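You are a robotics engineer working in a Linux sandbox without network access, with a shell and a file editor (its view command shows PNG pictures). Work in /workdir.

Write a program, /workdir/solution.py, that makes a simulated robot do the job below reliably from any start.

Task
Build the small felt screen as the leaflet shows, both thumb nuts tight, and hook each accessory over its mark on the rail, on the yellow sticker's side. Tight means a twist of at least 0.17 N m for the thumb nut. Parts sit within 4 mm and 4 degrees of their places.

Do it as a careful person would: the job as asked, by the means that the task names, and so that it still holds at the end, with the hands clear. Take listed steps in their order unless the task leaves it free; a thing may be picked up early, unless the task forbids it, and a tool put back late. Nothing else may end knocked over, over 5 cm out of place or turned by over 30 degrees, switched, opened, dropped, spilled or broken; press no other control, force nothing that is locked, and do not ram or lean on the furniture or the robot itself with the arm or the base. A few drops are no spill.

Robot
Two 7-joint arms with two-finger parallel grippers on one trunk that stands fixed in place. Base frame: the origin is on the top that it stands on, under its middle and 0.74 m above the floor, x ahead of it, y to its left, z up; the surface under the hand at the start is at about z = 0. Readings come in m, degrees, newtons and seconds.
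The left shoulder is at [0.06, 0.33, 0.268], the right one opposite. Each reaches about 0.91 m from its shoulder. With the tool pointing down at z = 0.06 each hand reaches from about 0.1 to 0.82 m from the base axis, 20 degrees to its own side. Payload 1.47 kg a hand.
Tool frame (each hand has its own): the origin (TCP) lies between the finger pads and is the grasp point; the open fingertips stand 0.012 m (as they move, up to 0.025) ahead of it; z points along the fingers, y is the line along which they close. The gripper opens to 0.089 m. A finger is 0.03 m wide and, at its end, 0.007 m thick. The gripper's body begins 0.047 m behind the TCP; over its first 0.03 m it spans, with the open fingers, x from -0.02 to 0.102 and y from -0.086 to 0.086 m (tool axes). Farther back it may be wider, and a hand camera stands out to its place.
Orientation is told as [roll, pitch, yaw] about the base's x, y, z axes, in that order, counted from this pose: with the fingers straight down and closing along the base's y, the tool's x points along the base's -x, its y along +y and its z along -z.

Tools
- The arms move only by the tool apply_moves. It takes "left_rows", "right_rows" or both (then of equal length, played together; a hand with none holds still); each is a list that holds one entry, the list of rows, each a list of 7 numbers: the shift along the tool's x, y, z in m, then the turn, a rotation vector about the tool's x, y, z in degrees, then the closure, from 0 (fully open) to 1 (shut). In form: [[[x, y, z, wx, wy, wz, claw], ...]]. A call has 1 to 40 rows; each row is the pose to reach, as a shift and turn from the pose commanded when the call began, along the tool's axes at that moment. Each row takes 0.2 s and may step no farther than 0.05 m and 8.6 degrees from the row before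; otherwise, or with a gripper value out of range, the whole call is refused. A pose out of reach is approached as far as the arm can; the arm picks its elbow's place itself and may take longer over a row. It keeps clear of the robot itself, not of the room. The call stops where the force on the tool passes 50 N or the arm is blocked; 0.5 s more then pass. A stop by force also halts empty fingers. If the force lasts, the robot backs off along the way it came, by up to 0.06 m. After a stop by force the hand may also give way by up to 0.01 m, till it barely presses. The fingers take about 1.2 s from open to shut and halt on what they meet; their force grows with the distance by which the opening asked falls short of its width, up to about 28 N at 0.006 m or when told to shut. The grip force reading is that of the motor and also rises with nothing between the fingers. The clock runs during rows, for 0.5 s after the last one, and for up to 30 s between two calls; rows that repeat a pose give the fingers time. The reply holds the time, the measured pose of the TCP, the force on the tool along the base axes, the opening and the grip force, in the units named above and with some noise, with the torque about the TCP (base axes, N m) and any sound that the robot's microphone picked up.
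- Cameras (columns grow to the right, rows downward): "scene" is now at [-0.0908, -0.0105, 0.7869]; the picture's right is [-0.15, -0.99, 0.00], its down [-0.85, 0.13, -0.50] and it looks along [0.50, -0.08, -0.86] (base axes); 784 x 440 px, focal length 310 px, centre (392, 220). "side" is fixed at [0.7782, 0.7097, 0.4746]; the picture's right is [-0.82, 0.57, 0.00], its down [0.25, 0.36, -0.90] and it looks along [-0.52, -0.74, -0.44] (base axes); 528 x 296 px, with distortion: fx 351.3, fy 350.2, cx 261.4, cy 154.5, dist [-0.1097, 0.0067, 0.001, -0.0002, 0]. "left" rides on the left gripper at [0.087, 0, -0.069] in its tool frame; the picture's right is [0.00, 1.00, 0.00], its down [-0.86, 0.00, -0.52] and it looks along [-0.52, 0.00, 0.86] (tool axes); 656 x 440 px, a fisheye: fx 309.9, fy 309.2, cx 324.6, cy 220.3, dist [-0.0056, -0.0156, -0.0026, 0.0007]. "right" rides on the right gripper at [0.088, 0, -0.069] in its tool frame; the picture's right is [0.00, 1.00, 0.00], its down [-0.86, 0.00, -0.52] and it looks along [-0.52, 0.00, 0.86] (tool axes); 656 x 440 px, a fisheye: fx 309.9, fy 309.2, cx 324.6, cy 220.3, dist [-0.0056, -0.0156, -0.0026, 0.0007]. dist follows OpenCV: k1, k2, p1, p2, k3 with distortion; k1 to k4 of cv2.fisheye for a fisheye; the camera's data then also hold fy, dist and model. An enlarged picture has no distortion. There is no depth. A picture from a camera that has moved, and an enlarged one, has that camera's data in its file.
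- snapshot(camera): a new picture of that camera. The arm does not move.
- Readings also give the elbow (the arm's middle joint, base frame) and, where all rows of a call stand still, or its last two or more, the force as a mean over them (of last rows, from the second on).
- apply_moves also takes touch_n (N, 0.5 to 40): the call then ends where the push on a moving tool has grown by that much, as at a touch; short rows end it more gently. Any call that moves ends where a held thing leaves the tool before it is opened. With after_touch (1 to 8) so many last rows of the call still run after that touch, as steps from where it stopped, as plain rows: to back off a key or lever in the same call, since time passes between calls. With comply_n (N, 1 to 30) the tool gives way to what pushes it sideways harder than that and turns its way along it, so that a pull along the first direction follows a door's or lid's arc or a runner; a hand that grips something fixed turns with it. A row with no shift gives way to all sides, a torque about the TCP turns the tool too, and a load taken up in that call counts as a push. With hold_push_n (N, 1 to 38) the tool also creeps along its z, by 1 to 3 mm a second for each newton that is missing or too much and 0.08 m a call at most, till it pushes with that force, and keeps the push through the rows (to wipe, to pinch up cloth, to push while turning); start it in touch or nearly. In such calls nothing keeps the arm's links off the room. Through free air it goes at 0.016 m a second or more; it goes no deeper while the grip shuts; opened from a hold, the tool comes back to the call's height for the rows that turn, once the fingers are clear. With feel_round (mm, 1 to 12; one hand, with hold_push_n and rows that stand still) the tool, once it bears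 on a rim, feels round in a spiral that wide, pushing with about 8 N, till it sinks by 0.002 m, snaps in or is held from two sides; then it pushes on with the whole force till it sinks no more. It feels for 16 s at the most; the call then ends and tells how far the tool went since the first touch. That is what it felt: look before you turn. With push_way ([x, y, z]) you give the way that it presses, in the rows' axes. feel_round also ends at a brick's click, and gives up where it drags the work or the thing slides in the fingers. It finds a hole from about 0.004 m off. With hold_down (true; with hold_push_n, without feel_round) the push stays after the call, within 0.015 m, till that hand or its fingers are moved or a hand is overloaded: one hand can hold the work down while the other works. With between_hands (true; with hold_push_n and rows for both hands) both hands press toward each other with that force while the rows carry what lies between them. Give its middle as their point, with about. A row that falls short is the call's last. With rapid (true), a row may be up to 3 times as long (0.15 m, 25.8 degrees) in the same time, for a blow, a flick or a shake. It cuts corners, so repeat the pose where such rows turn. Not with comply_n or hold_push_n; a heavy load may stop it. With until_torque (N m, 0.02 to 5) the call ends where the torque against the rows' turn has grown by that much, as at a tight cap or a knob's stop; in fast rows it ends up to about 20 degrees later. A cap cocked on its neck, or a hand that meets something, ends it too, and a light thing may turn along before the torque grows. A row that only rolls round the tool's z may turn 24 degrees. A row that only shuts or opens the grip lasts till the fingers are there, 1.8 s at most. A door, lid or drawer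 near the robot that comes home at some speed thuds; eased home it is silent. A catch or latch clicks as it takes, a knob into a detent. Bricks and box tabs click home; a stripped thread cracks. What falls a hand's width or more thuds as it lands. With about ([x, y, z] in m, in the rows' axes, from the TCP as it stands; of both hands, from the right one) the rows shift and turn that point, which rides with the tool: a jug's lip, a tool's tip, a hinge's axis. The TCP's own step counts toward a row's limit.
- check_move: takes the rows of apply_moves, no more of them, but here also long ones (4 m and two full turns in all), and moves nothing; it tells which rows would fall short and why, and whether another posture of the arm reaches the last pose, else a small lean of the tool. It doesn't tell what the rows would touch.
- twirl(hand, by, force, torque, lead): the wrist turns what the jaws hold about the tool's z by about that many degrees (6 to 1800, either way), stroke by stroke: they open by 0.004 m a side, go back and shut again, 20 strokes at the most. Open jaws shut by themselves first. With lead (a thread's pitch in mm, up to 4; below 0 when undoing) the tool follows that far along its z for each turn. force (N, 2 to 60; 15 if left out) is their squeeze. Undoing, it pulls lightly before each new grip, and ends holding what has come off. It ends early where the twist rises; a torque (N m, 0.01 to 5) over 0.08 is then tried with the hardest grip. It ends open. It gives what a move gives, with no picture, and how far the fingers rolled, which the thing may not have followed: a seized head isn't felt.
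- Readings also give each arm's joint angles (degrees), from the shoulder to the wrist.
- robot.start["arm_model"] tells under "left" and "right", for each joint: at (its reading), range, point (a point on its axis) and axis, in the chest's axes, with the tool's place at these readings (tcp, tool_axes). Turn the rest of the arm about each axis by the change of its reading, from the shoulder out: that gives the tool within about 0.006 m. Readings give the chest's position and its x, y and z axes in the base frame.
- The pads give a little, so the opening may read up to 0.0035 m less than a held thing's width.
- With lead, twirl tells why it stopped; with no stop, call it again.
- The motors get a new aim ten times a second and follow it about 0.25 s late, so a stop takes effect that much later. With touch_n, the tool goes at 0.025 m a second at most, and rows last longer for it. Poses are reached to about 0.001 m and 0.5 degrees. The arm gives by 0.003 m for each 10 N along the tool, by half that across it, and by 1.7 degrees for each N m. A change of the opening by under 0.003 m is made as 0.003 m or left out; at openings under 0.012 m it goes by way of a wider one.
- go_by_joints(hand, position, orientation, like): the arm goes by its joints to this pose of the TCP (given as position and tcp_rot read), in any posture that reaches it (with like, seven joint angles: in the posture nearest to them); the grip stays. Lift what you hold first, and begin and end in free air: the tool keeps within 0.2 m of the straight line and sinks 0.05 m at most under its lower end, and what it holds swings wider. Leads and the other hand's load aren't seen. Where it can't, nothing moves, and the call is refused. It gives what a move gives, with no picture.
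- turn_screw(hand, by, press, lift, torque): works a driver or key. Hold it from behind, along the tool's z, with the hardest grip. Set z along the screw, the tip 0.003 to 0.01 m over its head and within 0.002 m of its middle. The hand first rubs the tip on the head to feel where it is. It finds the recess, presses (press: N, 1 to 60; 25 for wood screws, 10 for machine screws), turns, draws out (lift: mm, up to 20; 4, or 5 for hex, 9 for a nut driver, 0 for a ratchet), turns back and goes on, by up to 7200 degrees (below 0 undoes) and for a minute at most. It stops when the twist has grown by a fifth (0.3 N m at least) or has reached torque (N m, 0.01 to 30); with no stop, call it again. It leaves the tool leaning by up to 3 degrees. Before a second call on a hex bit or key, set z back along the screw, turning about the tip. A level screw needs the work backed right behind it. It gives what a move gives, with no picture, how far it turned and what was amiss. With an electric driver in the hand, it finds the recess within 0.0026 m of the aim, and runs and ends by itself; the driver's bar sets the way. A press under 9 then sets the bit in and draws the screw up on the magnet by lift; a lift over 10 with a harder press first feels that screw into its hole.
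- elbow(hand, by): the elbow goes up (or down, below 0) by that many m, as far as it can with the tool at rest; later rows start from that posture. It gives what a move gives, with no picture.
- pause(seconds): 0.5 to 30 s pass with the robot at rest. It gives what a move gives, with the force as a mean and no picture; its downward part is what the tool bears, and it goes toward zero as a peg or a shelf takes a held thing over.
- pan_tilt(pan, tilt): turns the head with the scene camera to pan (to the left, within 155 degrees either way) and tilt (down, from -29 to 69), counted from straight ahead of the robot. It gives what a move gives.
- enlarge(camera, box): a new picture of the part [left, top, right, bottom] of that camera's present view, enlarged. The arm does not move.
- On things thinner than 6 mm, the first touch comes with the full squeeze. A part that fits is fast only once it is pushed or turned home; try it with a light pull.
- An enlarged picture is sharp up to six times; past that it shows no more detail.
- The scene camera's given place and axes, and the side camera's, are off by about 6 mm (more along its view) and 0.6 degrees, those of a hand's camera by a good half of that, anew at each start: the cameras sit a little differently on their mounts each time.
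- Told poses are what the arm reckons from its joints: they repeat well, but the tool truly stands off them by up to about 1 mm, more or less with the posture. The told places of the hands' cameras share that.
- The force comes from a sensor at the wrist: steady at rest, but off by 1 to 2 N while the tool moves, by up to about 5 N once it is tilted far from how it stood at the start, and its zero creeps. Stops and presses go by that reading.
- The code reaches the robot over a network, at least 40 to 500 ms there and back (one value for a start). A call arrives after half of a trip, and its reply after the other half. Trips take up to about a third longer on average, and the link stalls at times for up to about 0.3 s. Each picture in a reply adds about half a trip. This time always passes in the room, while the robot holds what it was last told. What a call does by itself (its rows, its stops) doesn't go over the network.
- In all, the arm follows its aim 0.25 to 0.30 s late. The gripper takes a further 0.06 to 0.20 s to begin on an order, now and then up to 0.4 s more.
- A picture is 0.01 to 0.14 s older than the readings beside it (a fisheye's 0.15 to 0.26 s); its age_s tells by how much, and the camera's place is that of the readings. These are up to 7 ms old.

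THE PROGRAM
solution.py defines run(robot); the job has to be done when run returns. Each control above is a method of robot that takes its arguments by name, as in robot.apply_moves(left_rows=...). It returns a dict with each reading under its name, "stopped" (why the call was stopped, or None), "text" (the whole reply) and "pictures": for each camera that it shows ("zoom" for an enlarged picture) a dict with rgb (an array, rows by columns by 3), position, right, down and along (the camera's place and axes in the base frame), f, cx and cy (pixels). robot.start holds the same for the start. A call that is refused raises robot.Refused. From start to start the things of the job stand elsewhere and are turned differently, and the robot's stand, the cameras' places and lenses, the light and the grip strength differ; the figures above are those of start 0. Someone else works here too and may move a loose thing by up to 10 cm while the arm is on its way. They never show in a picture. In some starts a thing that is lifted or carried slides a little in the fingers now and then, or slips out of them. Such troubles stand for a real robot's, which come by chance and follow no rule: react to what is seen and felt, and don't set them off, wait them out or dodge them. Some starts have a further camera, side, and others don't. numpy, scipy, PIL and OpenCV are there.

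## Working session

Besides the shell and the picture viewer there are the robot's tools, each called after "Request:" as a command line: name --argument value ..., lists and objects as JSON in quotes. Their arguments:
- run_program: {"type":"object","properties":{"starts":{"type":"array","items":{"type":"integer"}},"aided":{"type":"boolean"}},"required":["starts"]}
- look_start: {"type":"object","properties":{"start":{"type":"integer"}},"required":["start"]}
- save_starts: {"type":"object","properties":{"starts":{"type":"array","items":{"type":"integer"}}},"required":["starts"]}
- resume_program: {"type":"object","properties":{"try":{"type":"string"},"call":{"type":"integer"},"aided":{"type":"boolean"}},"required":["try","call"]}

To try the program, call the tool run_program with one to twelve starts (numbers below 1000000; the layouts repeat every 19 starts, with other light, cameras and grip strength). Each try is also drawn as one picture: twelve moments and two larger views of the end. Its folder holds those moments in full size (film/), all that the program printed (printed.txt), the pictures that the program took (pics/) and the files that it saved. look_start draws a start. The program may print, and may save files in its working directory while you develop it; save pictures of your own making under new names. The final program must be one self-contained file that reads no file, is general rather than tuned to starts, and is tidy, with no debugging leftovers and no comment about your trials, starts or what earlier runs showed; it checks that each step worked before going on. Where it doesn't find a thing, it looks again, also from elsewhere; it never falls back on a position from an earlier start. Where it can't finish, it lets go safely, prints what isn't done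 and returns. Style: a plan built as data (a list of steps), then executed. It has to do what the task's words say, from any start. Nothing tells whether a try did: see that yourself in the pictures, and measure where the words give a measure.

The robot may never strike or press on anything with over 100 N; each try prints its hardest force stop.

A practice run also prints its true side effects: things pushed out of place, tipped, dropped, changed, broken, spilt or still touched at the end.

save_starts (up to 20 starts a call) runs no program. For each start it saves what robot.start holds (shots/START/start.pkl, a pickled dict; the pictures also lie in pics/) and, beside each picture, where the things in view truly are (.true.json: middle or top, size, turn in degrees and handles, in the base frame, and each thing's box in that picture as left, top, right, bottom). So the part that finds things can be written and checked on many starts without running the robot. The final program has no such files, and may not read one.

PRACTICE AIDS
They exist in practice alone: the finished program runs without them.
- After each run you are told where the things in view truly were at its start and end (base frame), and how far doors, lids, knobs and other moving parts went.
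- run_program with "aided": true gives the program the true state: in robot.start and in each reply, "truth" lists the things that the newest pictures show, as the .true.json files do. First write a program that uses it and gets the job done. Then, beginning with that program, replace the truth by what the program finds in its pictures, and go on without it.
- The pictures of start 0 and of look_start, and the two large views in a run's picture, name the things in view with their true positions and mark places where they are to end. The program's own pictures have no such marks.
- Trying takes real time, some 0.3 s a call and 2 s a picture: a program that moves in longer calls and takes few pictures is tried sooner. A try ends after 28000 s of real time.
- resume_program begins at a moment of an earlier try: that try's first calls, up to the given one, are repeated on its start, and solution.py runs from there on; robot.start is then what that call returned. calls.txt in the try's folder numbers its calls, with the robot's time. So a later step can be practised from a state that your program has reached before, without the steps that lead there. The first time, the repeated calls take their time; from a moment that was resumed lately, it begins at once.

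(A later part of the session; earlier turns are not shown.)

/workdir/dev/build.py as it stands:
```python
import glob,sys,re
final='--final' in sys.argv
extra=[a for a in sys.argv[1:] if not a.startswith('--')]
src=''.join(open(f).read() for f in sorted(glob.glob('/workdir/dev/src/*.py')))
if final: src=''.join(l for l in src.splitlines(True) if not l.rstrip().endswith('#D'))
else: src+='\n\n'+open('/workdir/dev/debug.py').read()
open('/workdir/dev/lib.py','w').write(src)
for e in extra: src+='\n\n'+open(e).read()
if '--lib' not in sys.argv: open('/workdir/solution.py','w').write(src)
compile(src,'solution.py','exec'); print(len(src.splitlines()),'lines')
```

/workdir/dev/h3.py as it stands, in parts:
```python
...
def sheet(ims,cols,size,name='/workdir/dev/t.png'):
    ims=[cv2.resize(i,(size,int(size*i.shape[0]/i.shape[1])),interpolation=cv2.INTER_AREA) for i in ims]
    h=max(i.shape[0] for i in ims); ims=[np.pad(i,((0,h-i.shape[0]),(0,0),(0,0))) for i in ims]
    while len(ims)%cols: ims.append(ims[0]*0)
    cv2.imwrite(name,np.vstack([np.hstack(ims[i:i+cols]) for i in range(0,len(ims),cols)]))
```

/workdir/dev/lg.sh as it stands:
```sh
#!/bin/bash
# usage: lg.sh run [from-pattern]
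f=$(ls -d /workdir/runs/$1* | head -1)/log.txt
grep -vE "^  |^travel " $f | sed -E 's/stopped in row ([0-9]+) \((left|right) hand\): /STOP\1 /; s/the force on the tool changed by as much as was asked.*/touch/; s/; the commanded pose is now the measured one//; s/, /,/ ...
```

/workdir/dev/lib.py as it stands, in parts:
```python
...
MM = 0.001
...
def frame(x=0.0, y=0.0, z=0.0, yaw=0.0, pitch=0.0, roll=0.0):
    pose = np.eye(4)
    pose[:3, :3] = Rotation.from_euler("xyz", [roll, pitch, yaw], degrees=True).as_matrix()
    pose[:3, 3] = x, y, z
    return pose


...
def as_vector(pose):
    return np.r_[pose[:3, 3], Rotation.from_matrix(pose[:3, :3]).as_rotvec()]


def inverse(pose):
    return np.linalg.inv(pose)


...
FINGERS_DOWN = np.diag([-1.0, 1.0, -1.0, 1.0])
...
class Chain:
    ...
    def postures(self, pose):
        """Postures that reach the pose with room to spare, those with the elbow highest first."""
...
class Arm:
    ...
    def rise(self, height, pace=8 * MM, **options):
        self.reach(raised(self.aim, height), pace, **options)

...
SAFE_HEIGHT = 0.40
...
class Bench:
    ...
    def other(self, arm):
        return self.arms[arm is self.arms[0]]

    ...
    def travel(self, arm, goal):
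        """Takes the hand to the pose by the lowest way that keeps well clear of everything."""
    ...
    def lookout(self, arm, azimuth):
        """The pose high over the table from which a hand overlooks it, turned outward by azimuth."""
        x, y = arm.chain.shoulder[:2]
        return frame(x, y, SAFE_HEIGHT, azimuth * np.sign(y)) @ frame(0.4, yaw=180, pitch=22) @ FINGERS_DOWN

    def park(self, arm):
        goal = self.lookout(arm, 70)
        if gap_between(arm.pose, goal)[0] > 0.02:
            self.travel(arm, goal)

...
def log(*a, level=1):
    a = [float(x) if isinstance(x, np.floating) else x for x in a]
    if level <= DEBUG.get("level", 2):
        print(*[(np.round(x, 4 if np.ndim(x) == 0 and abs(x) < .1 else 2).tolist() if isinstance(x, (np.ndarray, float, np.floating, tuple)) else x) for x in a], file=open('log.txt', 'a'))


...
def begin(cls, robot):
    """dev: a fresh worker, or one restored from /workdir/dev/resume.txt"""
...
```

```bash
cd /workdir && dev/lg.sh 028_start15 . 200 | grep -E "pick out|INSPECT|mount" | head -80; tail -3 runs/028_start15/calls.txt
```

```text
pick out leaflet 0.41 (672.7 -232.6 0.0 | 0.01 -0.01 -90.47)
pick out leaflet 0.23 (677.6 -263.4 0.0 | 0.00 0.01 -91.55)
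pick out foot 1.03 (302.9 -214.2 0.0 | -0.00 0.01 -86.00)
pick out blue panel 0.25 (453.2 -506.0 0.0 | 0.02 -0.00 -3.87)
pick out post holder 0.0658 (317.5 -619.0 0.0 | 0.00 -0.01 159.50)
pick out post holder 0.0627 (276.7 -643.2 0.0 | 0.00 0.03 72.57)
pick out rail 1.44 (423.3 -262.3 0.0 | -0.00 0.01 90.20)
pick out rail 0.59 (423.5 -198.8 0.0 | -0.00 -0.01 90.01)
pick out pen cup 1.31 (423.1 0.2 0.0 | 0.00 0.01 -174.75)
pick out card pocket 0.26 (500.4 -55.1 0.0 | 0.00 0.00 -42.39)
pick out clip dish 0.94 (69.5 -164.3 0.0 | 0.00 -0.00 126.86)
pick out clip dish 0.13 (70.0 -164.1 0.0 | -0.00 -0.01 -46.18)
pick out headset hook 1.05 (173.8 39.3 0.0 | -0.00 0.01 -128.51)
pick out first nut 2.24 (335.5 8.8 0.0 | 0.00 0.00 0.00)
pick out first nut 1.86 (400.0 -46.4 0.0 | -0.00 -0.00 0.00)
pick out second nut 1.86 (400.0 -46.4 0.0 | -0.00 -0.00 0.00)
mount (-0.6 1.6 4.4 | -0.12 0.09 -0.05) own [0.05,0.32,-0.14,0.17,-0.16,-0.06,-0.08,-0.04,-0.1,-0.22,-0.11,0.06,0.08,-0.0,0.21]
mount (2.9 0.1 -6.1 | -0.08 -0.01 -0.00) own [-0.05,0.31,-0.15,0.12,-0.13,-0.15,0.01,-0.02,0.0,-0.11,-0.23,0.11,0.02,0.07,0.22]
INSPECT blue panel 0.72 (447.4 -507.3 0.4 | 0.02 0.01 -4.02) of [0.7200000286102295,0.6200000047683716] true-est -0.0 -0.6 -0.4 tilt 0/0.0
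INSPECT post holder 0.52 (274.4 -646.8 -0.2 | 0.03 -0.01 -107.34) of [0.52,0.44] 
INSPECT rail 0.65 (421.1 -258.5 -0.0 | -0.00 0.03 -89.55) of [0.65,0.56] true-est 0.5 0.9 0.0 tilt 0/0.0
INSPECT pen cup 0.47 (425.2 8.1 0.3 | 0.01 0.01 -169.10) of [0.4699999988079071,0.4099999964237213] true-est 0.3 0.4 0.2 tilt 0/0.0
pick out pen cup 1.45 (425.3 8.2 0.0 | 0.00 -0.01 -167.69)
INSPECT pen cup 0.48 (425.0 7.6 0.1 | 0.02 -0.05 -169.79) of [0.47999998927116394,0.4699999988079071] true-est 0.4 -0.0 0.5 tilt 0/0.1
pick out pen cup 3.06 (423.5 10.0 0.0 | 0.00 -0.01 -170.37)
INSPECT pen cup 0.53 (424.6 6.8 -1.3 | 0.04 0.01 -170.96) of [0.5299999713897705,0.5199999809265137] true-est 0.2 -0.8 1.8 tilt 0/0.0
INSPECT card pocket 0.41 (498.9 -53.0 -0.7 | 0.01 -0.00 -41.04) of [0.4099999964237213,0.3400000035762787] true-est -0.4 -1.9 0.7 tilt 0/0.0
pick out card pocket 0.21 (495.3 -53.5 0.0 | 0.00 -0.00 -39.83)
INSPECT card pocket 0.47 (497.2 -53.7 0.5 | 0.03 0.01 -41.62) of [0.4699999988079071,0.38999998569488525] true-est 0.6 -0.2 -0.5 tilt 0/0.0
pick out card pocket 0.41 (493.8 -54.9 0.0 | 0.00 0.00 -37.10)
INSPECT card pocket 0.48 (497.0 -53.6 0.6 | 0.02 0.02 -41.26) of [0.47999998927116394,0.4300000071525574] true-est 0.6 -0.2 -0.6 tilt 0/0.0
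INSPECT clip dish 0.56 (73.2 -161.9 -0.2 | 0.01 -0.00 128.07) of [0.5600000023841858,0.44999998807907104] true-est -0.6 0.4 0.7 tilt 0/0.0
INSPECT headset hook 0.51 (168.1 42.2 -0.6 | 0.02 0.00 -134.29) of [0.5099999904632568,0.4399999976158142] true-est -0.1 0.2 1.1 tilt 0/0.0
INSPECT first nut 0.79 (334.1 9.4 -0.3 | 0.00 -0.00 0.00) of [0.7900000214576721,0.7300000190734863] true-est -0.1 -0.4 0.4 tilt 0/0.0
INSPECT second nut 0.86 (398.3 -44.9 -0.5 | -0.00 -0.00 0.00) of [0.8600000143051147,0.7699999809265137] true-est -0.3 -0.1 0.6 tilt 0/0.0
pick out card pocket 0.2 (497.0 -52.5 0.0 | 0.00 0.00 -42.60)
INSPECT card pocket 0.47 (498.8 -53.3 -1.0 | 0.04 -0.00 -42.08) of [0.4699999988079071,0.28999999165534973,0.18000000715255737,0.20999999344348907,0.20999999344348907,0.1599999964237213,0.25,0.3700000
pick out card pocket 0.39 (497.0 -52.5 0.0 | 0.00 0.00 -42.60)
pick out card pocket 0.0305 (531.4 -110.3 44.9 | 90.00 0.01 -132.50)
INSPECT card pocket 0.47 (497.4 -53.8 0.4 | 0.02 0.01 -41.78) of [0.4699999988079071,0.28999999165534973,0.1899999976158142,0.18000000715255737,0.18000000715255737,0.15000000596046448,0.25,0.419999986
INSPECT card pocket 0.32 (497.0 -54.0 0.1 | 0.01 0.00 -42.09) of [0.3100000023841858,0.3199999928474426,0.20999999344348907,0.14000000059604645,0.1899999976158142,0.17000000178813934,0.180000007152557
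pick out card pocket 0.22 (494.8 -55.2 0.0 | 0.01 -0.00 -40.67)
INSPECT card pocket 0.46 (497.4 -53.5 0.4 | 0.01 0.02 -41.76) of [0.46000000834465027,0.3199999928474426,0.18000000715255737,0.18000000715255737,0.25,0.15000000596046448,0.1599999964237213,0.389999985
pick out card pocket 0.43 (494.8 -55.2 0.0 | 0.01 -0.00 -40.67)
INSPECT card pocket 0.5 (497.3 -53.8 0.3 | 0.03 0.00 -41.36) of [0.5,0.25,0.1599999964237213,0.17000000178813934,0.27000001072883606,0.15000000596046448,0.15000000596046448,0.4399999976158142,0.140000
pick out card pocket 0.2 (493.8 -58.2 0.0 | 0.00 0.00 -43.52)
INSPECT card pocket 0.45 (497.0 -53.6 0.6 | 0.02 0.01 -41.87) of [0.44999998807907104,0.20000000298023224,0.18000000715255737,0.2199999988079071,0.20999999344348907,0.1599999964237213,0.15999999642372
pick out card pocket 0.36 (493.8 -58.2 0.0 | 0.00 0.00 -43.52)
pick out card pocket 0.0262 (523.6 -15.3 44.9 | 90.00 0.00 -37.29)
INSPECT card pocket 0.47 (497.1 -53.8 0.5 | 0.02 0.01 -41.33) of [0.4699999988079071,0.28999999165534973,0.20000000298023224,0.20000000298023224,0.23999999463558197,0.18000000715255737,0.2099999934434
INSPECT card pocket 0.5 (496.8 -53.8 0.6 | 0.01 0.01 -41.46) of [0.1899999976158142,0.5,0.18000000715255737,0.20000000298023224,0.18000000715255737,0.15000000596046448,0.20999999344348907,0.4000000059
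pick out card pocket 0.23 (494.9 -51.5 0.0 | 0.00 0.00 -34.69)
INSPECT card pocket 0.48 (497.2 -53.6 0.3 | 0.03 0.02 -41.45) of [0.47999998927116394,0.20999999344348907,0.17000000178813934,0.20999999344348907,0.2199999988079071,0.17000000178813934,0.2099999934434
pick out card pocket 0.44 (494.9 -51.5 0.0 | 0.00 0.00 -34.69)
pick out card pocket 0.0201 (532.8 -108.3 44.9 | 90.00 0.01 -129.90)
INSPECT card pocket 0.48 (497.3 -53.7 0.5 | 0.02 0.02 -41.41) of [0.47999998927116394,0.3499999940395355,0.1599999964237213,0.23000000417232513,0.20999999344348907,0.1599999964237213,0.209999993443489
INSPECT card pocket 0.35 (497.4 -53.8 0.4 | 0.03 0.00 -42.05) of [0.25,0.3499999940395355,0.2199999988079071,0.14000000059604645,0.18000000715255737,0.12999999523162842,0.1899999976158142,0.2800000011
pick out card pocket 0.26 (494.8 -55.1 0.0 | 0.01 0.00 -41.26)
INSPECT card pocket 0.47 (497.3 -53.6 0.7 | 0.01 0.01 -41.59) of [0.4699999988079071,0.2199999988079071,0.1599999964237213,0.1599999964237213,0.25999999046325684,0.18000000715255737,0.1700000017881393
pick out card pocket 0.49 (494.8 -55.1 0.0 | 0.01 0.00 -41.26)
pick out card pocket 0.0288 (526.0 -17.9 44.9 | 90.00 -0.00 -39.80)
INSPECT card pocket 0.47 (497.2 -53.6 0.4 | 0.03 0.02 -41.76) of [0.4699999988079071,0.20999999344348907,0.17000000178813934,0.17000000178813934,0.23999999463558197,0.17000000178813934,0.1700000017881
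INSPECT card pocket 0.52 (497.1 -53.7 0.2 | 0.02 -0.00 -41.67) of [0.2800000011920929,0.5199999809265137,0.1899999976158142,0.17000000178813934,0.17000000178813934,0.15000000596046448,0.25999999046325
1357 2715.2 s snapshot
1358 2715.5 s snapshot
1359 2715.8 s snapshot
```

```bash
cd /workdir && cat dev/mont.py dev/h3.py; ls runs/028_start15/ | grep -E "inspect" | head -30 | tr '\n' ' '; ls runs/028_start4 | grep -E "confirm|inspect" | tail -12 | tr '\n' ' '
```

```text
import cv2,numpy as np,glob,sys
pat,a,b,cols,size=sys.argv[1],int(sys.argv[2]),int(sys.argv[3]),int(sys.argv[4]),int(sys.argv[5])
g=float(sys.argv[6]) if len(sys.argv)>6 else 1
f=sorted(glob.glob(pat))[a:b]
ims=[]
for x in f:
    im=cv2.imread(x); im=cv2.resize(im,(size,int(size*im.shape[0]/im.shape[1])),interpolation=cv2.INTER_AREA if size<im.shape[1] else cv2.INTER_CUBIC)
    im=(255*(im/255.)**g).astype(np.uint8)
    cv2.putText(im,x.split('/')[-1][:-4],(3,14),0,0.5,(0,255,255),1); ims.append(im)
h=max(i.shape[0] for i in ims); ims=[np.pad(i,((0,h-i.shape[0]),(0,0),(0,0))) for i in ims]
while len(ims)%cols: ims.append(ims[0]*0)
cv2.imwrite('/workdir/dev/t.png',np.vstack([np.hstack(ims[i:i+cols]) for i in range(0,len(ims),cols)]))
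import sys,pickle,glob; sys.path.insert(0,'/workdir/dev')
import lib
from lib import *
lib.log=lambda *a,**k:None
def unstash(f):
    out=[]
    with open(f,'rb') as h:
        while True:
            try: d=pickle.load(h)
            except EOFError: return out
            hand=[(gripper_shape(round(d.get('width',.0888),3),camera=False),d['hand'])]
            d['pic']=Picture(d['data'],d['eye'],lambda hand=hand:hand); out.append(d)
def sheet(ims,cols,size,name='/workdir/dev/t.png'):
    ims=[cv2.resize(i,(size,int(size*i.shape[0]/i.shape[1])),interpolation=cv2.INTER_AREA) for i in ims]
    h=max(i.shape[0] for i in ims); ims=[np.pad(i,((0,h-i.shape[0]),(0,0),(0,0))) for i in ims]
    while len(ims)%cols: ims.append(ims[0]*0)
    cv2.imwrite(name,np.vstack([np.hstack(ims[i:i+cols]) for i in range(0,len(ims),cols)]))
dbg_013_inspect.jpg dbg_014_inspect.jpg dbg_017_inspect.jpg dbg_018_inspect.jpg dbg_021_inspect.jpg dbg_022_inspect.jpg dbg_025_inspect.jpg dbg_026_inspect.jpg dbg_029_inspect.jpg dbg_030_inspect.jpg dbg_033_inspect.jpg dbg_034_inspect.jpg dbg_037_inspect.jpg dbg_038_inspect.jpg dbg_041_inspect.jpg dbg_042_inspect.jpg dbg_045_inspect.jpg dbg_046_inspect.jpg dbg_049_inspect.jpg dbg_050_inspect.jpg dbg_053_inspect.jpg dbg_054_inspect.jpg dbg_057_inspect.jpg dbg_058_inspect.jpg dbg_061_inspect.jpg dbg_062_inspect.jpg dbg_077_inspect.jpg dbg_078_inspect.jpg dbg_093_inspect.jpg dbg_094_inspect.jpg dbg_045_inspect.jpg dbg_046_inspect.jpg dbg_058_confirm.jpg dbg_070_confirm.jpg dbg_080_confirm.jpg dbg_081_confirm.jpg dbg_091_confirm.jpg dbg_092_confirm.jpg dbg_095_inspect.jpg dbg_096_inspect.jpg dbg_103_inspect.jpg dbg_104_inspect.jpg 
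```

```bash
cd /workdir && python3 - <<'E'
import cv2,numpy as np,sys
sys.path.insert(0,'dev')
from h3 import sheet
fs=['runs/028_start15/dbg_%03d_inspect.jpg'%k for k in (25,26,37,38,49,50)]+['runs/028_start4/dbg_091_confirm.jpg','runs/028_start4/dbg_092_confirm.jpg','runs/028_start4/dbg_103_inspect.jpg']
sheet([cv2.imread(f) for f in fs],3,520)
E
```

```text
(no output)
```

View /workdir/dev/t.png

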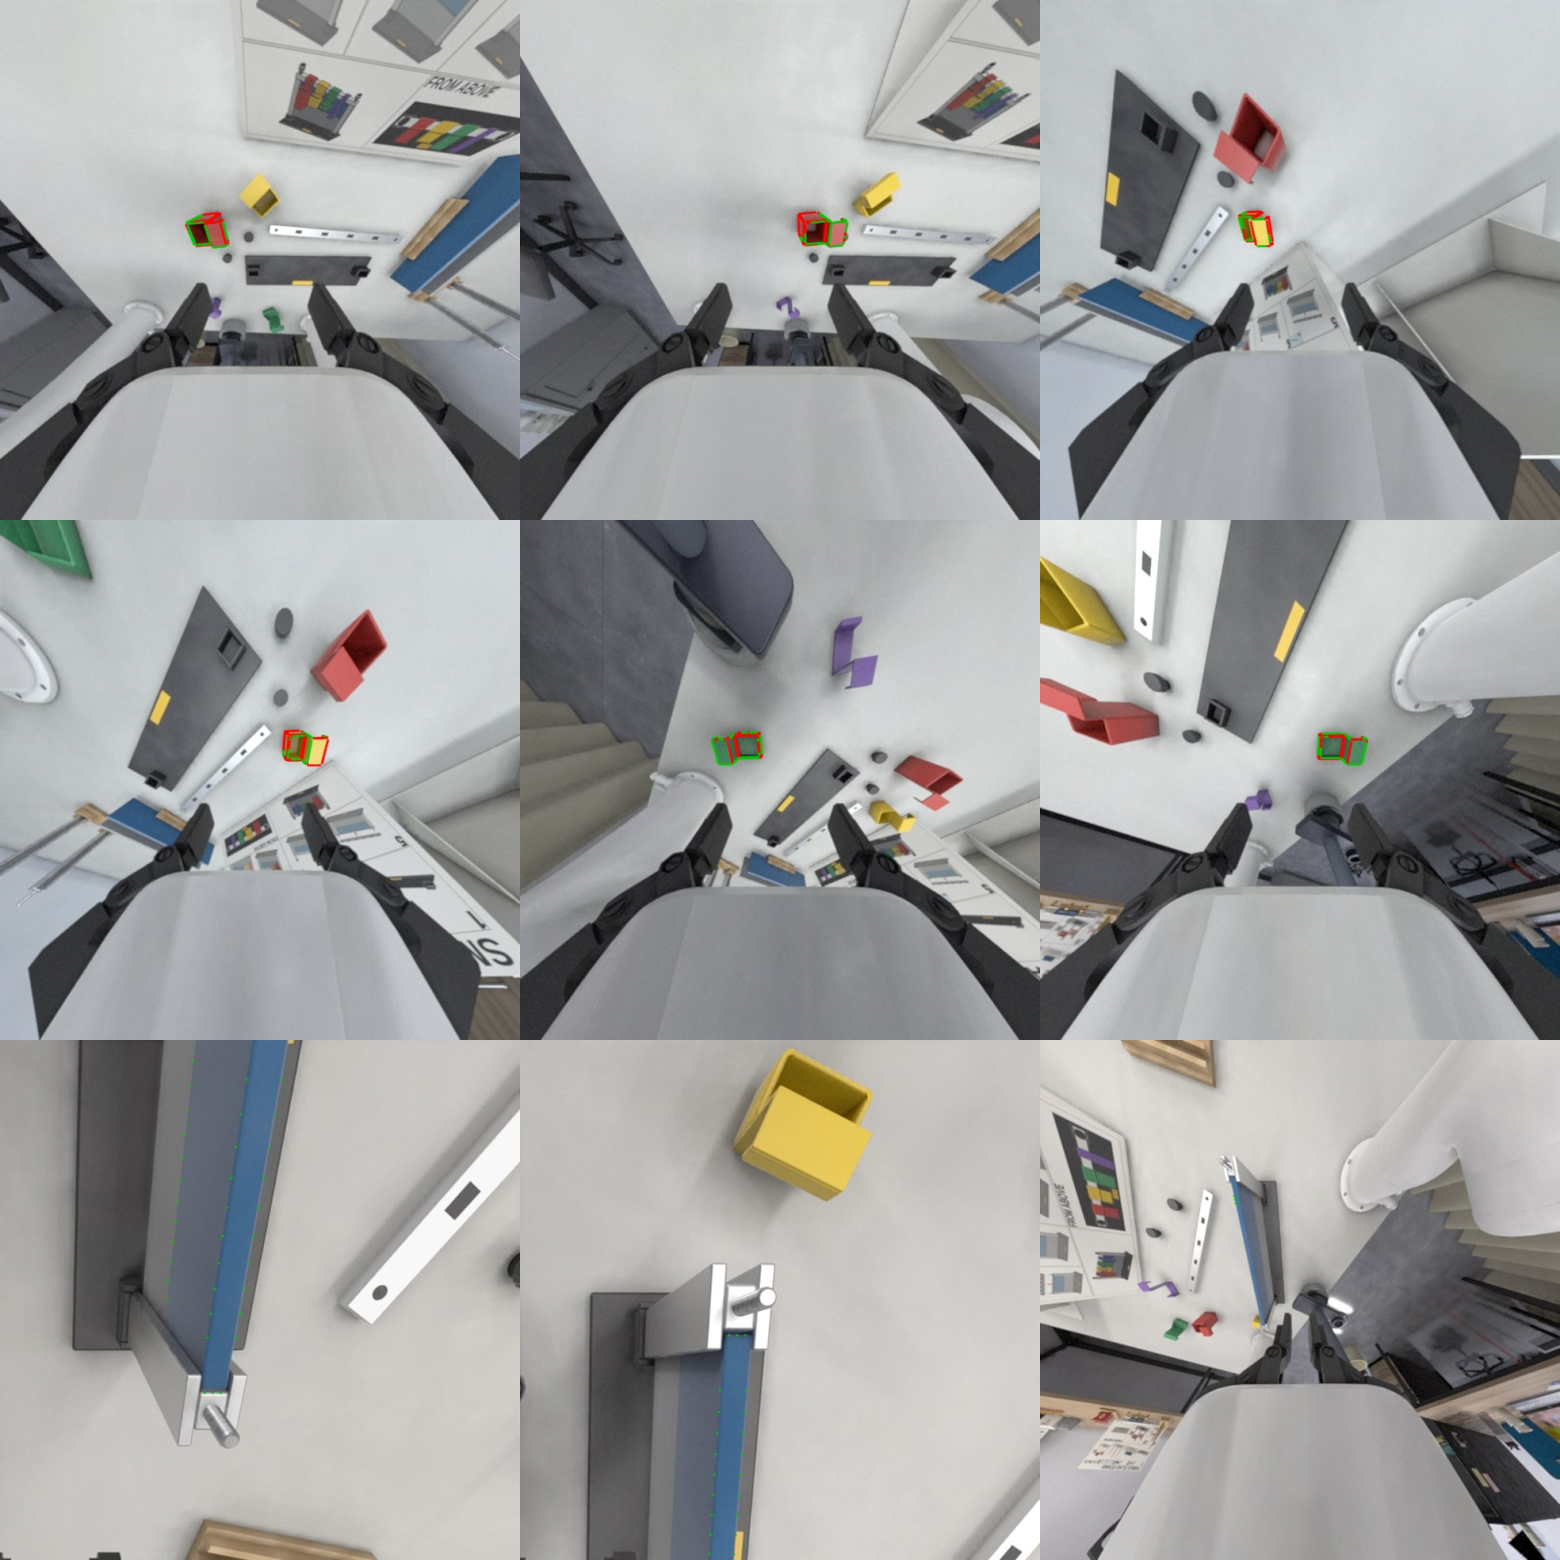

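```bash
cd /workdir && cat dev/x9.py; ls runs | tail -8; head -50 runs/027*/log.txt | cut -c1-200; grep -n -A12 "TAKE second nut" runs/028_start3/log.txt | head -40 | cut -c1-170
```

```text
def run(robot):
    b, resumed = begin(Builder, robot)
    b.survey(); checkpoint(b, "survey")
    for name in ("pen cup", "card pocket", "clip dish", "headset hook"):
        thing = b.things[name]
        arm = min(b.arms, key=lambda a: abs(lengths((thing.pose[:3, 3] - a.chain.shoulder)[:2]) - .35))
        b.park(b.other(arm))
        c = thing.shape.corners(); mid = carry(thing.pose, (c.min(0) + c.max(0)) / 2)
        for turn in (0, 90, 180, 270):
            for tilt in (0, 30):
                ray = np.array([-0.52, 0, 0.86])
                pose = frame(*mid, heading(thing.pose) + turn + tilt, -tilt) @ FINGERS_DOWN @ frame(*-(arm.mount[:3, 3] + 0.19 * ray))
                try:
                    ps = arm.chain.postures(pose)
                    if not len(ps) or b.clearance(arm, ps[0], b.obstacles()) < .012: continue
                    b.travel(arm, pose)
                except Setback: continue
                stash(name, arm.photograph(b.covers, mid, 0.065), pose=thing.pose, width=arm.width)
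026_start17
026_start18
026_start9
027_start16
027_start18
028_start15
028_start3
028_start4
==> runs/027_start16/log.txt <==
  apply_moves right  (459.6 -46.3 400.3 | 180.00 0.00 180.00) [-0.1, -0.1, 0.0] 0.089 
  apply_moves left  (429.8 381.8 400.4 | -180.00 0.10 -179.80) [0.0, 0.3, 0.1] 0.089 
travel left (197.0 705.8 400.0 | 180.00 -22.00 70.00) gap 0.065
  go_by_joints left  (403.0 472.0 413.6 | -173.60 3.60 -118.30) [-0.1, 0.1, 0.3] 0.089 
  go_by_joints left  (358.2 557.1 419.6 | -166.70 -2.60 -56.40) [-0.1, 0.0, 0.6] 0.089 
  go_by_joints left  (291.2 637.7 414.6 | -168.20 -13.90 5.20) [-0.3, 0.1, 0.6] 0.089 
  go_by_joints left  (196.5 705.9 399.9 | 179.80 -22.10 70.30) [0.2, 0.4, 0.5] 0.089 
  apply_moves left  (197.9 705.6 400.0 | -179.50 -22.00 69.40) [0.1, 0.4, 0.1] 0.089 
travel right (406.6 -530.1 400.0 | 180.00 -22.00 -30.00) gap 0.1
  go_by_joints right  (506.0 -307.1 410.5 | 169.30 -2.10 75.00) [0.0, 0.0, 0.4] 0.089 
  go_by_joints right  (406.4 -530.0 399.9 | -179.90 -22.10 -30.20) [0.1, 0.0, 0.1] 0.089 
  apply_moves right  (406.5 -529.9 399.8 | 180.00 -22.10 -29.90) [0.1, 0.0, 0.0] 0.089 
  TRUE screen foot [320, 18, 16, -88, 0] call 11
  TRUE grooved post [392, -386, 101, -58, 0] call 11
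  TRUE grooved post [451, -349, 101, -58, 0] call 11
  TRUE grey felt panel [330, -256, 45, 8, 0] call 11
  TRUE blue felt panel [324, -209, 45, 8, 0] call 11
  TRUE top rail [415, 92, 7, -89, 0] call 11
  TRUE pen cup [406, 483, 47, -101, 0] call 11
  TRUE card pocket [246, 327, 34, -58, 0] call 11
  TRUE clip dish [433, 355, 27, -70, 0] call 11
  TRUE headset hook [572, 337, 37, -17, 0] call 11
  TRUE thumb nut [154, -45, 11, 75, 0] call 11
  TRUE thumb nut [223, -104, 11, -126, 0] call 11
  TRUE post holder [421, -368, 14, -58, 0] call 11
travel right (454.1 -260.6 400.0 | 180.00 -22.00 10.00) gap 0.1
  go_by_joints right  (454.3 -398.7 399.6 | 179.80 -21.90 -9.90) [-0.1, 0.4, 0.0] 0.089 
  go_by_joints right  (454.2 -260.3 399.8 | 179.80 -21.90 10.20) [0.1, 0.0, 0.0] 0.089 
  apply_moves right  (454.2 -260.5 399.8 | 179.90 -21.90 10.10) [0.1, 0.0, 0.1] 0.089 
  TRUE panel holder [327, -232, 14, -82, 0] call 15
  TRUE leaflet [584, 13, 133, -89, 0] call 15
travel right (343.0 -47.3 400.0 | 180.00 -22.00 45.00) gap 0.1
  go_by_joints right  (415.0 -145.3 399.6 | 179.60 -21.80 27.60) [0.0, 0.0, -0.1] 0.089 
  go_by_joints right  (342.7 -46.7 399.4 | 180.00 -22.10 45.20) [0.2, 0.2, 0.1] 0.089 
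  apply_moves right  (343.1 -48.1 400.3 | -179.90 -22.20 45.10) [0.1, 0.1, -0.2] 0.089 
travel right (197.0 -706.0 400.0 | 180.00 -22.00 -70.00) gap 0.065
  go_by_joints right  (444.5 -219.3 400.2 | -179.90 -21.80 16.10) [0.2, 0.0, 0.0] 0.089 
  go_by_joints right  (450.9 -415.9 399.5 | 179.90 -22.00 -12.30) [0.2, 0.0, 0.1] 0.089 
  go_by_joints right  (360.6 -593.6 400.1 | -179.80 -22.10 -41.40) [0.3, 0.1, -0.1] 0.089 
  go_by_joints right  (198.0 -706.3 399.6 | 179.90 -21.80 -69.90) [0.2, 0.1, 0.3] 0.089 
  apply_moves right  (195.7 -705.9 400.6 | -179.80 -22.40 -70.00) [0.2, -0.1, 0.1] 0.089 
travel left (406.6 529.9 400.0 | 180.00 -22.00 30.00) gap 0.0671
  go_by_joints left  (318.7 635.8 400.8 | -179.90 -22.10 49.80) [-0.4, 0.6, 0.5] 0.089 
  go_by_joints left  (406.1 530.5 400.9 | -179.80 -22.00 29.80) [-0.4, 0.2, 0.6] 0.089 
  apply_moves left  (407.4 529.0 399.4 | 179.80 -21.80 30.00) [-0.4, 0.2, 0.6] 0.089 
travel left (454.1 260.4 400.0 | 180.00 -22.00 -10.00) gap 0.1
  go_by_joints left  (454.7 398.0 400.4 | 179.90 -21.80 10.20) [-0.5, 0.4, 0.4] 0.089 
  go_by_joints left  (453.8 261.1 399.6 | -179.90 -21.80 -9.90) [-0.4, 0.1, 0.9] 0.089 
  apply_moves left  (454.6 261.0 400.5 | -179.80 -22.30 -10.00) [-0.4, 0.1, 0.6] 0.089 
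travel left (343.0 47.1 400.0 | 180.00 -22.00 -45.00) gap 0.1

==> runs/027_start18/log.txt <==
  apply_moves right  (420.5 -193.2 399.8 | 180.00 0.00 180.00) [0.0, 0.0, -0.1] 0.089 
  apply_moves left  (368.4 133.6 400.4 | 180.00 0.00 180.00) [-0.1, 0.2, 0.0] 0.089 
travel left (196.6 706.0 400.0 | 180.00 -22.00 70.00) gap 0.0654
  go_by_joints left  (431.7 283.5 399.8 | -174.10 0.50 -117.60) [0.4, -0.2, 0.1] 0.089 
  go_by_joints left  (423.8 450.8 400.4 | -169.80 -4.80 -55.70) [0.3, 0.0, 0.2] 0.089 
  go_by_joints left  (342.8 601.1 400.2 | -170.90 -13.90 5.80) [0.2, 0.1, 0.1] 0.089 
  go_by_joints left  (196.5 705.2 399.5 | 179.60 -22.00 70.20) [0.5, 0.3, 0.5] 0.089 
  apply_moves left  (197.1 705.9 401.0 | -179.70 -22.00 69.90) [0.0, 0.1, 0.3] 0.089 
travel right (406.4 -529.9 400.0 | 180.00 -22.00 -30.00) gap 0.1
  go_by_joints right  (439.5 -271.3 408.0 | 173.20 0.40 128.30) [-0.3, 0.3, -0.1] 0.089 
  go_by_joints right  (445.4 -353.7 412.9 | 168.50 -5.80 76.80) [0.2, -0.1, -0.1] 0.089 
  go_by_joints right  (435.3 -440.1 410.6 | 170.30 -15.10 24.80) [-0.6, -0.5, 0.2] 0.089 
  go_by_joints right  (406.1 -530.0 399.8 | -179.90 -22.00 -30.00) [-0.6, -0.6, 0.0] 0.089 
  apply_moves right  (406.3 -529.6 400.0 | 180.00 -22.00 -29.80) [-0.6, -0.3, 0.1] 0.089 
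  TRUE screen foot [344, -90, 16, -96, 0] call 13
  TRUE grooved post [188, -484, 101, -83, 0] call 13
  TRUE grooved post [257, -476, 101, -83, 0] call 13
  TRUE grey felt panel [382, -363, 45, -1, 0] call 13
  TRUE blue felt panel [383, -315, 45, -1, 0] call 13
  TRUE top rail [199, -66, 7, -98, 0] call 13
  TRUE pen cup [400, 292, 47, -12, 0] call 13
  TRUE card pocket [179, 233, 34, -76, 0] call 13
  TRUE clip dish [470, 166, 27, 120, 0] call 13
  TRUE headset hook [274, 196, 37, -148, 0] call 13
  TRUE thumb nut [510, -91, 11, -23, 0] call 13
  TRUE thumb nut [481, 71, 11, -116, 0] call 13
  TRUE post holder [222, -480, 14, -83, 0] call 13
  TRUE panel holder [382, -339, 14, -91, 0] call 13
travel right (454.0 -260.4 400.0 | 180.00 -22.00 10.00) gap 0.1
  go_by_joints right  (453.7 -399.7 399.6 | 179.90 -21.90 -9.90) [-0.6, -0.2, 0.1] 0.089 
  go_by_joints right  (453.9 -260.9 399.5 | 179.80 -22.00 9.90) [-0.7, -0.3, -0.5] 0.089 
  apply_moves right  (454.0 -260.1 400.7 | 180.00 -22.10 10.30) [-0.6, -0.4, 0.0] 0.089 
travel right (342.9 -47.0 400.0 | 180.00 -22.00 45.00) gap 0.1
  go_by_joints right  (414.5 -144.6 400.4 | 179.70 -22.10 27.70) [-0.9, -0.3, 0.2] 0.089 
  go_by_joints right  (342.7 -47.0 400.2 | 179.70 -22.10 45.30) [-0.4, -0.3, 0.0] 0.089 
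  apply_moves right  (342.6 -46.8 400.1 | -179.70 -21.80 44.50) [-0.4, 0.0, 0.5] 0.089 
  TRUE leaflet [663, -14, 133, -92, 0] call 21
travel right (196.8 -705.8 400.0 | 180.00 -22.00 -70.00) gap 0.0651
  go_by_joints right  (444.5 -218.5 399.8 | -179.80 -21.90 15.90) [-0.8, -0.2, 0.2] 0.089 
  go_by_joints right  (450.2 -416.8 400.1 | -179.80 -22.10 -12.90) [-0.5, -0.3, -0.1] 0.089 
  go_by_joints right  (362.2 -593.1 399.6 | 179.90 -22.10 -41.20) [-0.4, -0.3, -0.1] 0.089 
  go_by_joints right  (196.4 -705.3 400.5 | -179.70 -22.30 -70.20) [-0.3, -0.2, -0.2] 0.089 
  apply_moves right  (196.9 -705.8 399.5 | 179.90 -22.00 -70.10) [0.1, -0.2, -0.1] 0.089 
travel left (406.2 530.1 400.0 | 180.00 -22.00 30.00) gap 0.0675
  go_by_joints left  (317.8 635.6 400.4 | -179.40 -21.90 50.10) [0.2, 0.3, 0.6] 0.089 
  go_by_joints left  (405.4 530.7 399.7 | -179.80 -22.00 30.00) [0.0, 0.2, 0.2] 0.089 
  apply_moves left  (407.2 530.0 400.9 | -179.80 -22.10 30.00) [0.1, 0.2, 0.2] 0.089 
travel left (453.7 260.7 400.0 | 180.00 -22.00 -10.00) gap 0.1
  go_by_joints left  (453.7 399.9 399.8 | -179.80 -21.90 10.20) [0.0, 0.2, 0.1] 0.089 
  go_by_joints left  (454.0 260.8 399.7 | -179.80 -21.90 -10.10) [-0.4, 0.0, -0.1] 0.089 
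1911:TAKE second nut left 6.8 (6.8 -3.9 36.6 | 180.00 45.00 -30.00)
1912-  apply_moves left  (392.6 453.6 129.7 | 180.00 -0.20 -23.10) [-0.22, -1.07, 0.51] 0.0384 
1913-travel left (177.3 268.0 125.2 | 180.00 35.00 -30.00) gap 0.0318
1914-  go_by_joints left  (302.3 312.3 125.0 | 173.40 16.10 -27.70) [-0.4, -1.0, 0.5] 0.0384 
1915-  go_by_joints left  (177.3 267.6 140.1 | -179.70 34.80 -29.80) [0.0, -1.5, -0.2] 0.0384 
1916-  go_by_joints left  (177.5 267.8 125.1 | -179.90 35.00 -29.80) [-0.5, -1.3, 0.3] 0.0384 
1917-  apply_moves left  (177.5 267.8 125.3 | -179.90 34.90 -29.80) [-0.6, -1.3, 0.3] 0.0384 
1918-match 0.88 (144.4 288.7 -0.7 | 0.01 0.01 0.00) moved (-0.2 0.1 0.3 | 0.00 0.01 0.00)
1919-travel left (151.2 284.8 71.0 | 180.00 45.01 -30.00) gap 0.0123
1920-NOTE hop refused left (151.2 284.8 71.0 | 180.00 45.01 -30.00)
1921-  apply_moves left {'touch_n': 10} (155.9 281.5 81.7 | 179.90 42.80 -30.30) [-0.1, -1.3, 0.4] 0.0384 
1922-SETBACK nut at +150 mm along the foot the left arm was stopped (out of reach)
1923-  apply_moves left  (156.0 281.4 112.4 | 179.90 42.70 -30.20) [-0.6, -1.2, 0.3] 0.0384 
1924:TAKE second nut left 10.68 (6.8 -3.9 36.6 | 180.00 45.00 -30.00)
1925-  apply_moves left  (155.9 281.4 112.3 | 179.90 42.80 -30.20) [-0.51, -1.2, 0.33] 0.0384 
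1926-travel left (177.1 268.1 125.5 | 180.00 35.00 -30.00) gap 0.0179
1927-  go_by_joints left  (177.4 267.5 125.0 | -179.80 35.10 -30.00) [0.0, -1.1, 0.2] 0.0384 
1928-  apply_moves left  (177.1 268.9 125.9 | 179.70 34.90 -29.80) [-0.4, -1.3, 0.2] 0.0384 
1929-match 0.92 (144.3 288.8 -0.7 | 0.01 0.02 0.00) moved (-0.1 0.1 0.0 | 0.00 0.01 0.00)
1930-travel left (151.1 284.9 71.0 | 179.99 45.02 -30.00) gap 0.0122
1931-NOTE hop refused left (151.1 284.9 71.0 | 179.99 45.02 -30.00)
1932-  apply_moves left {'touch_n': 10} (155.8 281.9 82.8 | 179.90 42.60 -30.00) [-0.2, -1.1, 0.5] 0.0384 
1933-SETBACK nut at +150 mm along the foot the left arm was stopped (out of reach)
1934-  apply_moves left  (156.2 282.0 112.8 | 179.60 43.00 -30.20) [-0.5, -1.1, 0.1] 0.0384 
1935:TAKE second nut left 14.52 (6.8 -3.9 36.6 | 180.00 45.00 -30.00)
1936-  apply_moves left  (156.2 282.0 112.7 | 179.60 43.00 -30.20) [-0.43, -0.94, 0.28] 0.0384 
1937-travel left (177.0 268.2 125.5 | 180.00 35.00 -30.00) gap 0.0181
1938-  go_by_joints left  (176.6 268.0 126.1 | -179.80 34.90 -29.90) [-0.3, -1.0, 0.1] 0.0384 
1939-  apply_moves left  (176.8 268.1 124.7 | -179.80 35.00 -29.80) [-0.2, -1.3, 0.1] 0.0384 
1940-match 0.91 (144.3 288.8 -0.7 | 0.01 0.03 0.00) moved (0.0 -0.0 -0.1 | 0.00 0.01 0.00)
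1941-travel left (151.2 284.9 71.0 | 179.99 45.03 -30.00) gap 0.0122
1942-NOTE hop refused left (151.2 284.9 71.0 | 179.99 45.03 -30.00)
1943-  apply_moves left {'touch_n': 10} (156.4 281.4 80.6 | 180.00 43.30 -29.80) [-0.1, -1.1, 0.3] 0.0384 
1944-SETBACK nut at +150 mm along the foot the left arm was stopped (out of reach)
1945-  apply_moves left  (156.0 282.0 110.8 | -180.00 43.20 -29.80) [-0.3, -1.0, -0.1] 0.0384 
1946:TAKE second nut left 17.24 (8.7 -5.0 33.4 | 180.00 30.00 -30.00)
1947-  apply_moves left  (156.0 282.0 110.7 | -180.00 43.20 -29.80) [-0.26, -1.07, -0.01] 0.0384 
1948-travel left (177.0 268.2 125.4 | 180.00 35.00 -30.00) gap 0.0179
1949-  go_by_joints left  (177.1 267.8 125.0 | -179.90 35.20 -29.80) [-0.4, -1.2, 0.0] 0.0384 
1950-  apply_moves left  (177.4 267.8 125.2 | -179.90 35.20 -29.80) [-0.3, -1.1, -0.1] 0.0384 
```

```bash
cd /workdir && cat > dev/x9.py <<'E'
def run(robot):
    b, resumed = begin(Builder, robot)
    for arm in b.arms: arm.rise(SAFE_HEIGHT - arm.pose[2, 3], 20 * MM)
    for arm in b.arms: b.park(arm)
    nutp = frame(0.145, 0.288, 0.016)
    for arm in b.arms:
        b.park(b.other(arm))
        b.travel(arm, b.lookout(arm, -45 if arm.side == "right" else -10))
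        for az in (-90, -60, -30, 0, 30):
            for flip in (0, 180):
                out = []
                for lean in (0, 15, 30, 45, 60):
                    pose = nutp @ frame(yaw=az, pitch=lean) @ frame(yaw=flip) @ FINGERS_DOWN @ frame(z=-0.013)
                    v = as_vector(inverse(arm.aim) @ pose)
                    r = robot.check_move(**{arm.side + "_rows": [[[*map(float, v[:3]), *map(float, np.degrees(v[3:])), 0.57]]]})
                    t = r["text"]
                    ps = arm.chain.postures(pose)
                    out.append(("ok" if "every row is in reach" in t else "other" if "another posture of the arm reaches" in t else "NO") + "/%d" % len(ps))
                    log("TEXT", arm.side, az, flip, lean, t[:600], level=2)
                log("RES", arm.side, az, flip, " ".join(out))
E
python3 dev/build.py dev/x9.py
```

```text
2123 lines
```

Request:
run_program --starts '[3]'

```text
start 3: the program ran to its end; ended at 86 s after 127 calls; force stops 0; side effects: none; picture: runs/029_start3/film.png
truly, at the start (base frame, m): screen foot middle [0.28, -0.033, 0.016], turned -94.0 degrees; grooved post middle [0.359, -0.45, 0.101], turned -59.0 degrees; grooved post middle [0.419, -0.415, 0.101], turned -59.0 degrees; grey felt panel middle [0.305, -0.294, 0.045], turned -1.0 degrees; blue felt panel middle [0.306, -0.246, 0.045], turned -1.0 degrees; top rail middle [0.433, -0.036, 0.007], turned -91.0 degrees; pen cup middle [0.4, 0.192, 0.047], turned -36.0 degrees; card pocket middle [0.532, 0.366, 0.034], turned -173.0 degrees; clip dish middle [0.4, 0.388, 0.027], turned 157.0 degrees; headset hook middle [0.505, 0.02, 0.037], turned 11.0 degrees; thumb nut middle [0.145, 0.288, 0.011], turned 39.0 degrees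; thumb nut middle [0.136, 0.096, 0.011], turned -179.0 degrees; panel holder middle [0.305, -0.27, 0.014], turned -91.0 degrees; post holder middle [0.389, -0.433, 0.014], turned -59.0 degrees; leaflet middle [0.644, -0.006, 0.133], turned -88.0 degrees
truly, at the end (base frame, m): screen foot middle [0.28, -0.033, 0.016], turned -94.0 degrees; grooved post middle [0.359, -0.45, 0.101], turned -59.0 degrees; grooved post middle [0.419, -0.415, 0.101], turned -59.0 degrees; grey felt panel middle [0.305, -0.294, 0.045], turned -1.0 degrees; blue felt panel middle [0.306, -0.246, 0.045], turned -1.0 degrees; top rail middle [0.433, -0.036, 0.007], turned -91.0 degrees; pen cup middle [0.4, 0.192, 0.047], turned -36.0 degrees; card pocket middle [0.532, 0.366, 0.034], turned -173.0 degrees; clip dish middle [0.4, 0.388, 0.027], turned 157.0 degrees; headset hook middle [0.505, 0.02, 0.037], turned 11.0 degrees; thumb nut middle [0.145, 0.288, 0.011], turned 39.0 degrees; thumb nut middle [0.136, 0.096, 0.011], turned -179.0 degrees
```

```bash
cd /workdir && grep RES runs/029*/log.txt; grep TEXT runs/029*/log.txt | awk 'NR%17==3' | cut -c1-520
```

```text
RES right -90 0 NO/5 NO/5 NO/5 NO/1 NO/1
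RES right -90 180 NO/3 NO/3 NO/5 NO/1 NO/1
RES right -60 0 NO/5 NO/5 NO/5 NO/3 ok/1
RES right -60 180 NO/4 NO/5 NO/5 NO/3 ok/1
RES right -30 0 NO/5 NO/5 NO/5 ok/5 ok/4
RES right -30 180 NO/5 NO/5 ok/5 ok/5 ok/4
RES right 0 0 NO/5 NO/5 NO/5 NO/5 ok/5
RES right 0 180 NO/5 NO/5 NO/5 NO/5 other/5
RES right 30 0 NO/5 NO/5 NO/5 NO/0 NO/0
RES right 30 180 NO/5 NO/5 NO/5 NO/0 NO/0
RES left -90 0 NO/0 NO/0 NO/0 NO/0 NO/1
RES left -90 180 NO/0 NO/0 NO/0 NO/5 NO/5
RES left -60 0 NO/0 NO/0 NO/0 other/0 other/2
RES left -60 180 NO/0 NO/0 NO/0 ok/5 ok/5
RES left -30 0 NO/0 NO/0 NO/2 ok/0 ok/2
RES left -30 180 NO/0 NO/0 ok/4 ok/5 ok/5
RES left 0 0 NO/0 NO/0 NO/0 NO/0 other/2
RES left 0 180 NO/0 NO/0 NO/1 NO/5 ok/5
RES left 30 0 NO/0 NO/0 NO/0 NO/0 NO/1
RES left 30 180 NO/0 NO/0 NO/0 NO/5 NO/5
TEXT right -90 0 30 right hand would fall short: row 1 (row 1: the arm would meet the robot's body; short by 0.052 m and 4.0 degrees; no clear posture reaches the last pose from here)
TEXT right -60 180 60 every row is in reach
TEXT right 0 180 15 right hand would fall short: row 1 (row 1: the arm would meet the other arm; short by 0.081 m and 8.0 degrees; no clear posture reaches the last pose from here)
TEXT left -90 0 45 left hand would fall short: row 1 (row 1: the arm would meet the robot's body; short by 0.07 m and 14.0 degrees; no clear posture reaches the last pose from here)
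TEXT left -30 0 0 left hand would fall short: row 1 (row 1: joint 4, 7 at its end (1 is at the shoulder); short by 0.106 m and 35.0 degrees; no clear posture reaches the last pose from here)
TEXT left 0 180 30 left hand would fall short: row 1 (row 1: the arm would meet the robot's body; short by 0.018 m and 2.0 degrees; no clear posture reaches the last pose from here; it does with the tool turned by [26.0, 0.0, -15.0] degrees about the base axes)
```

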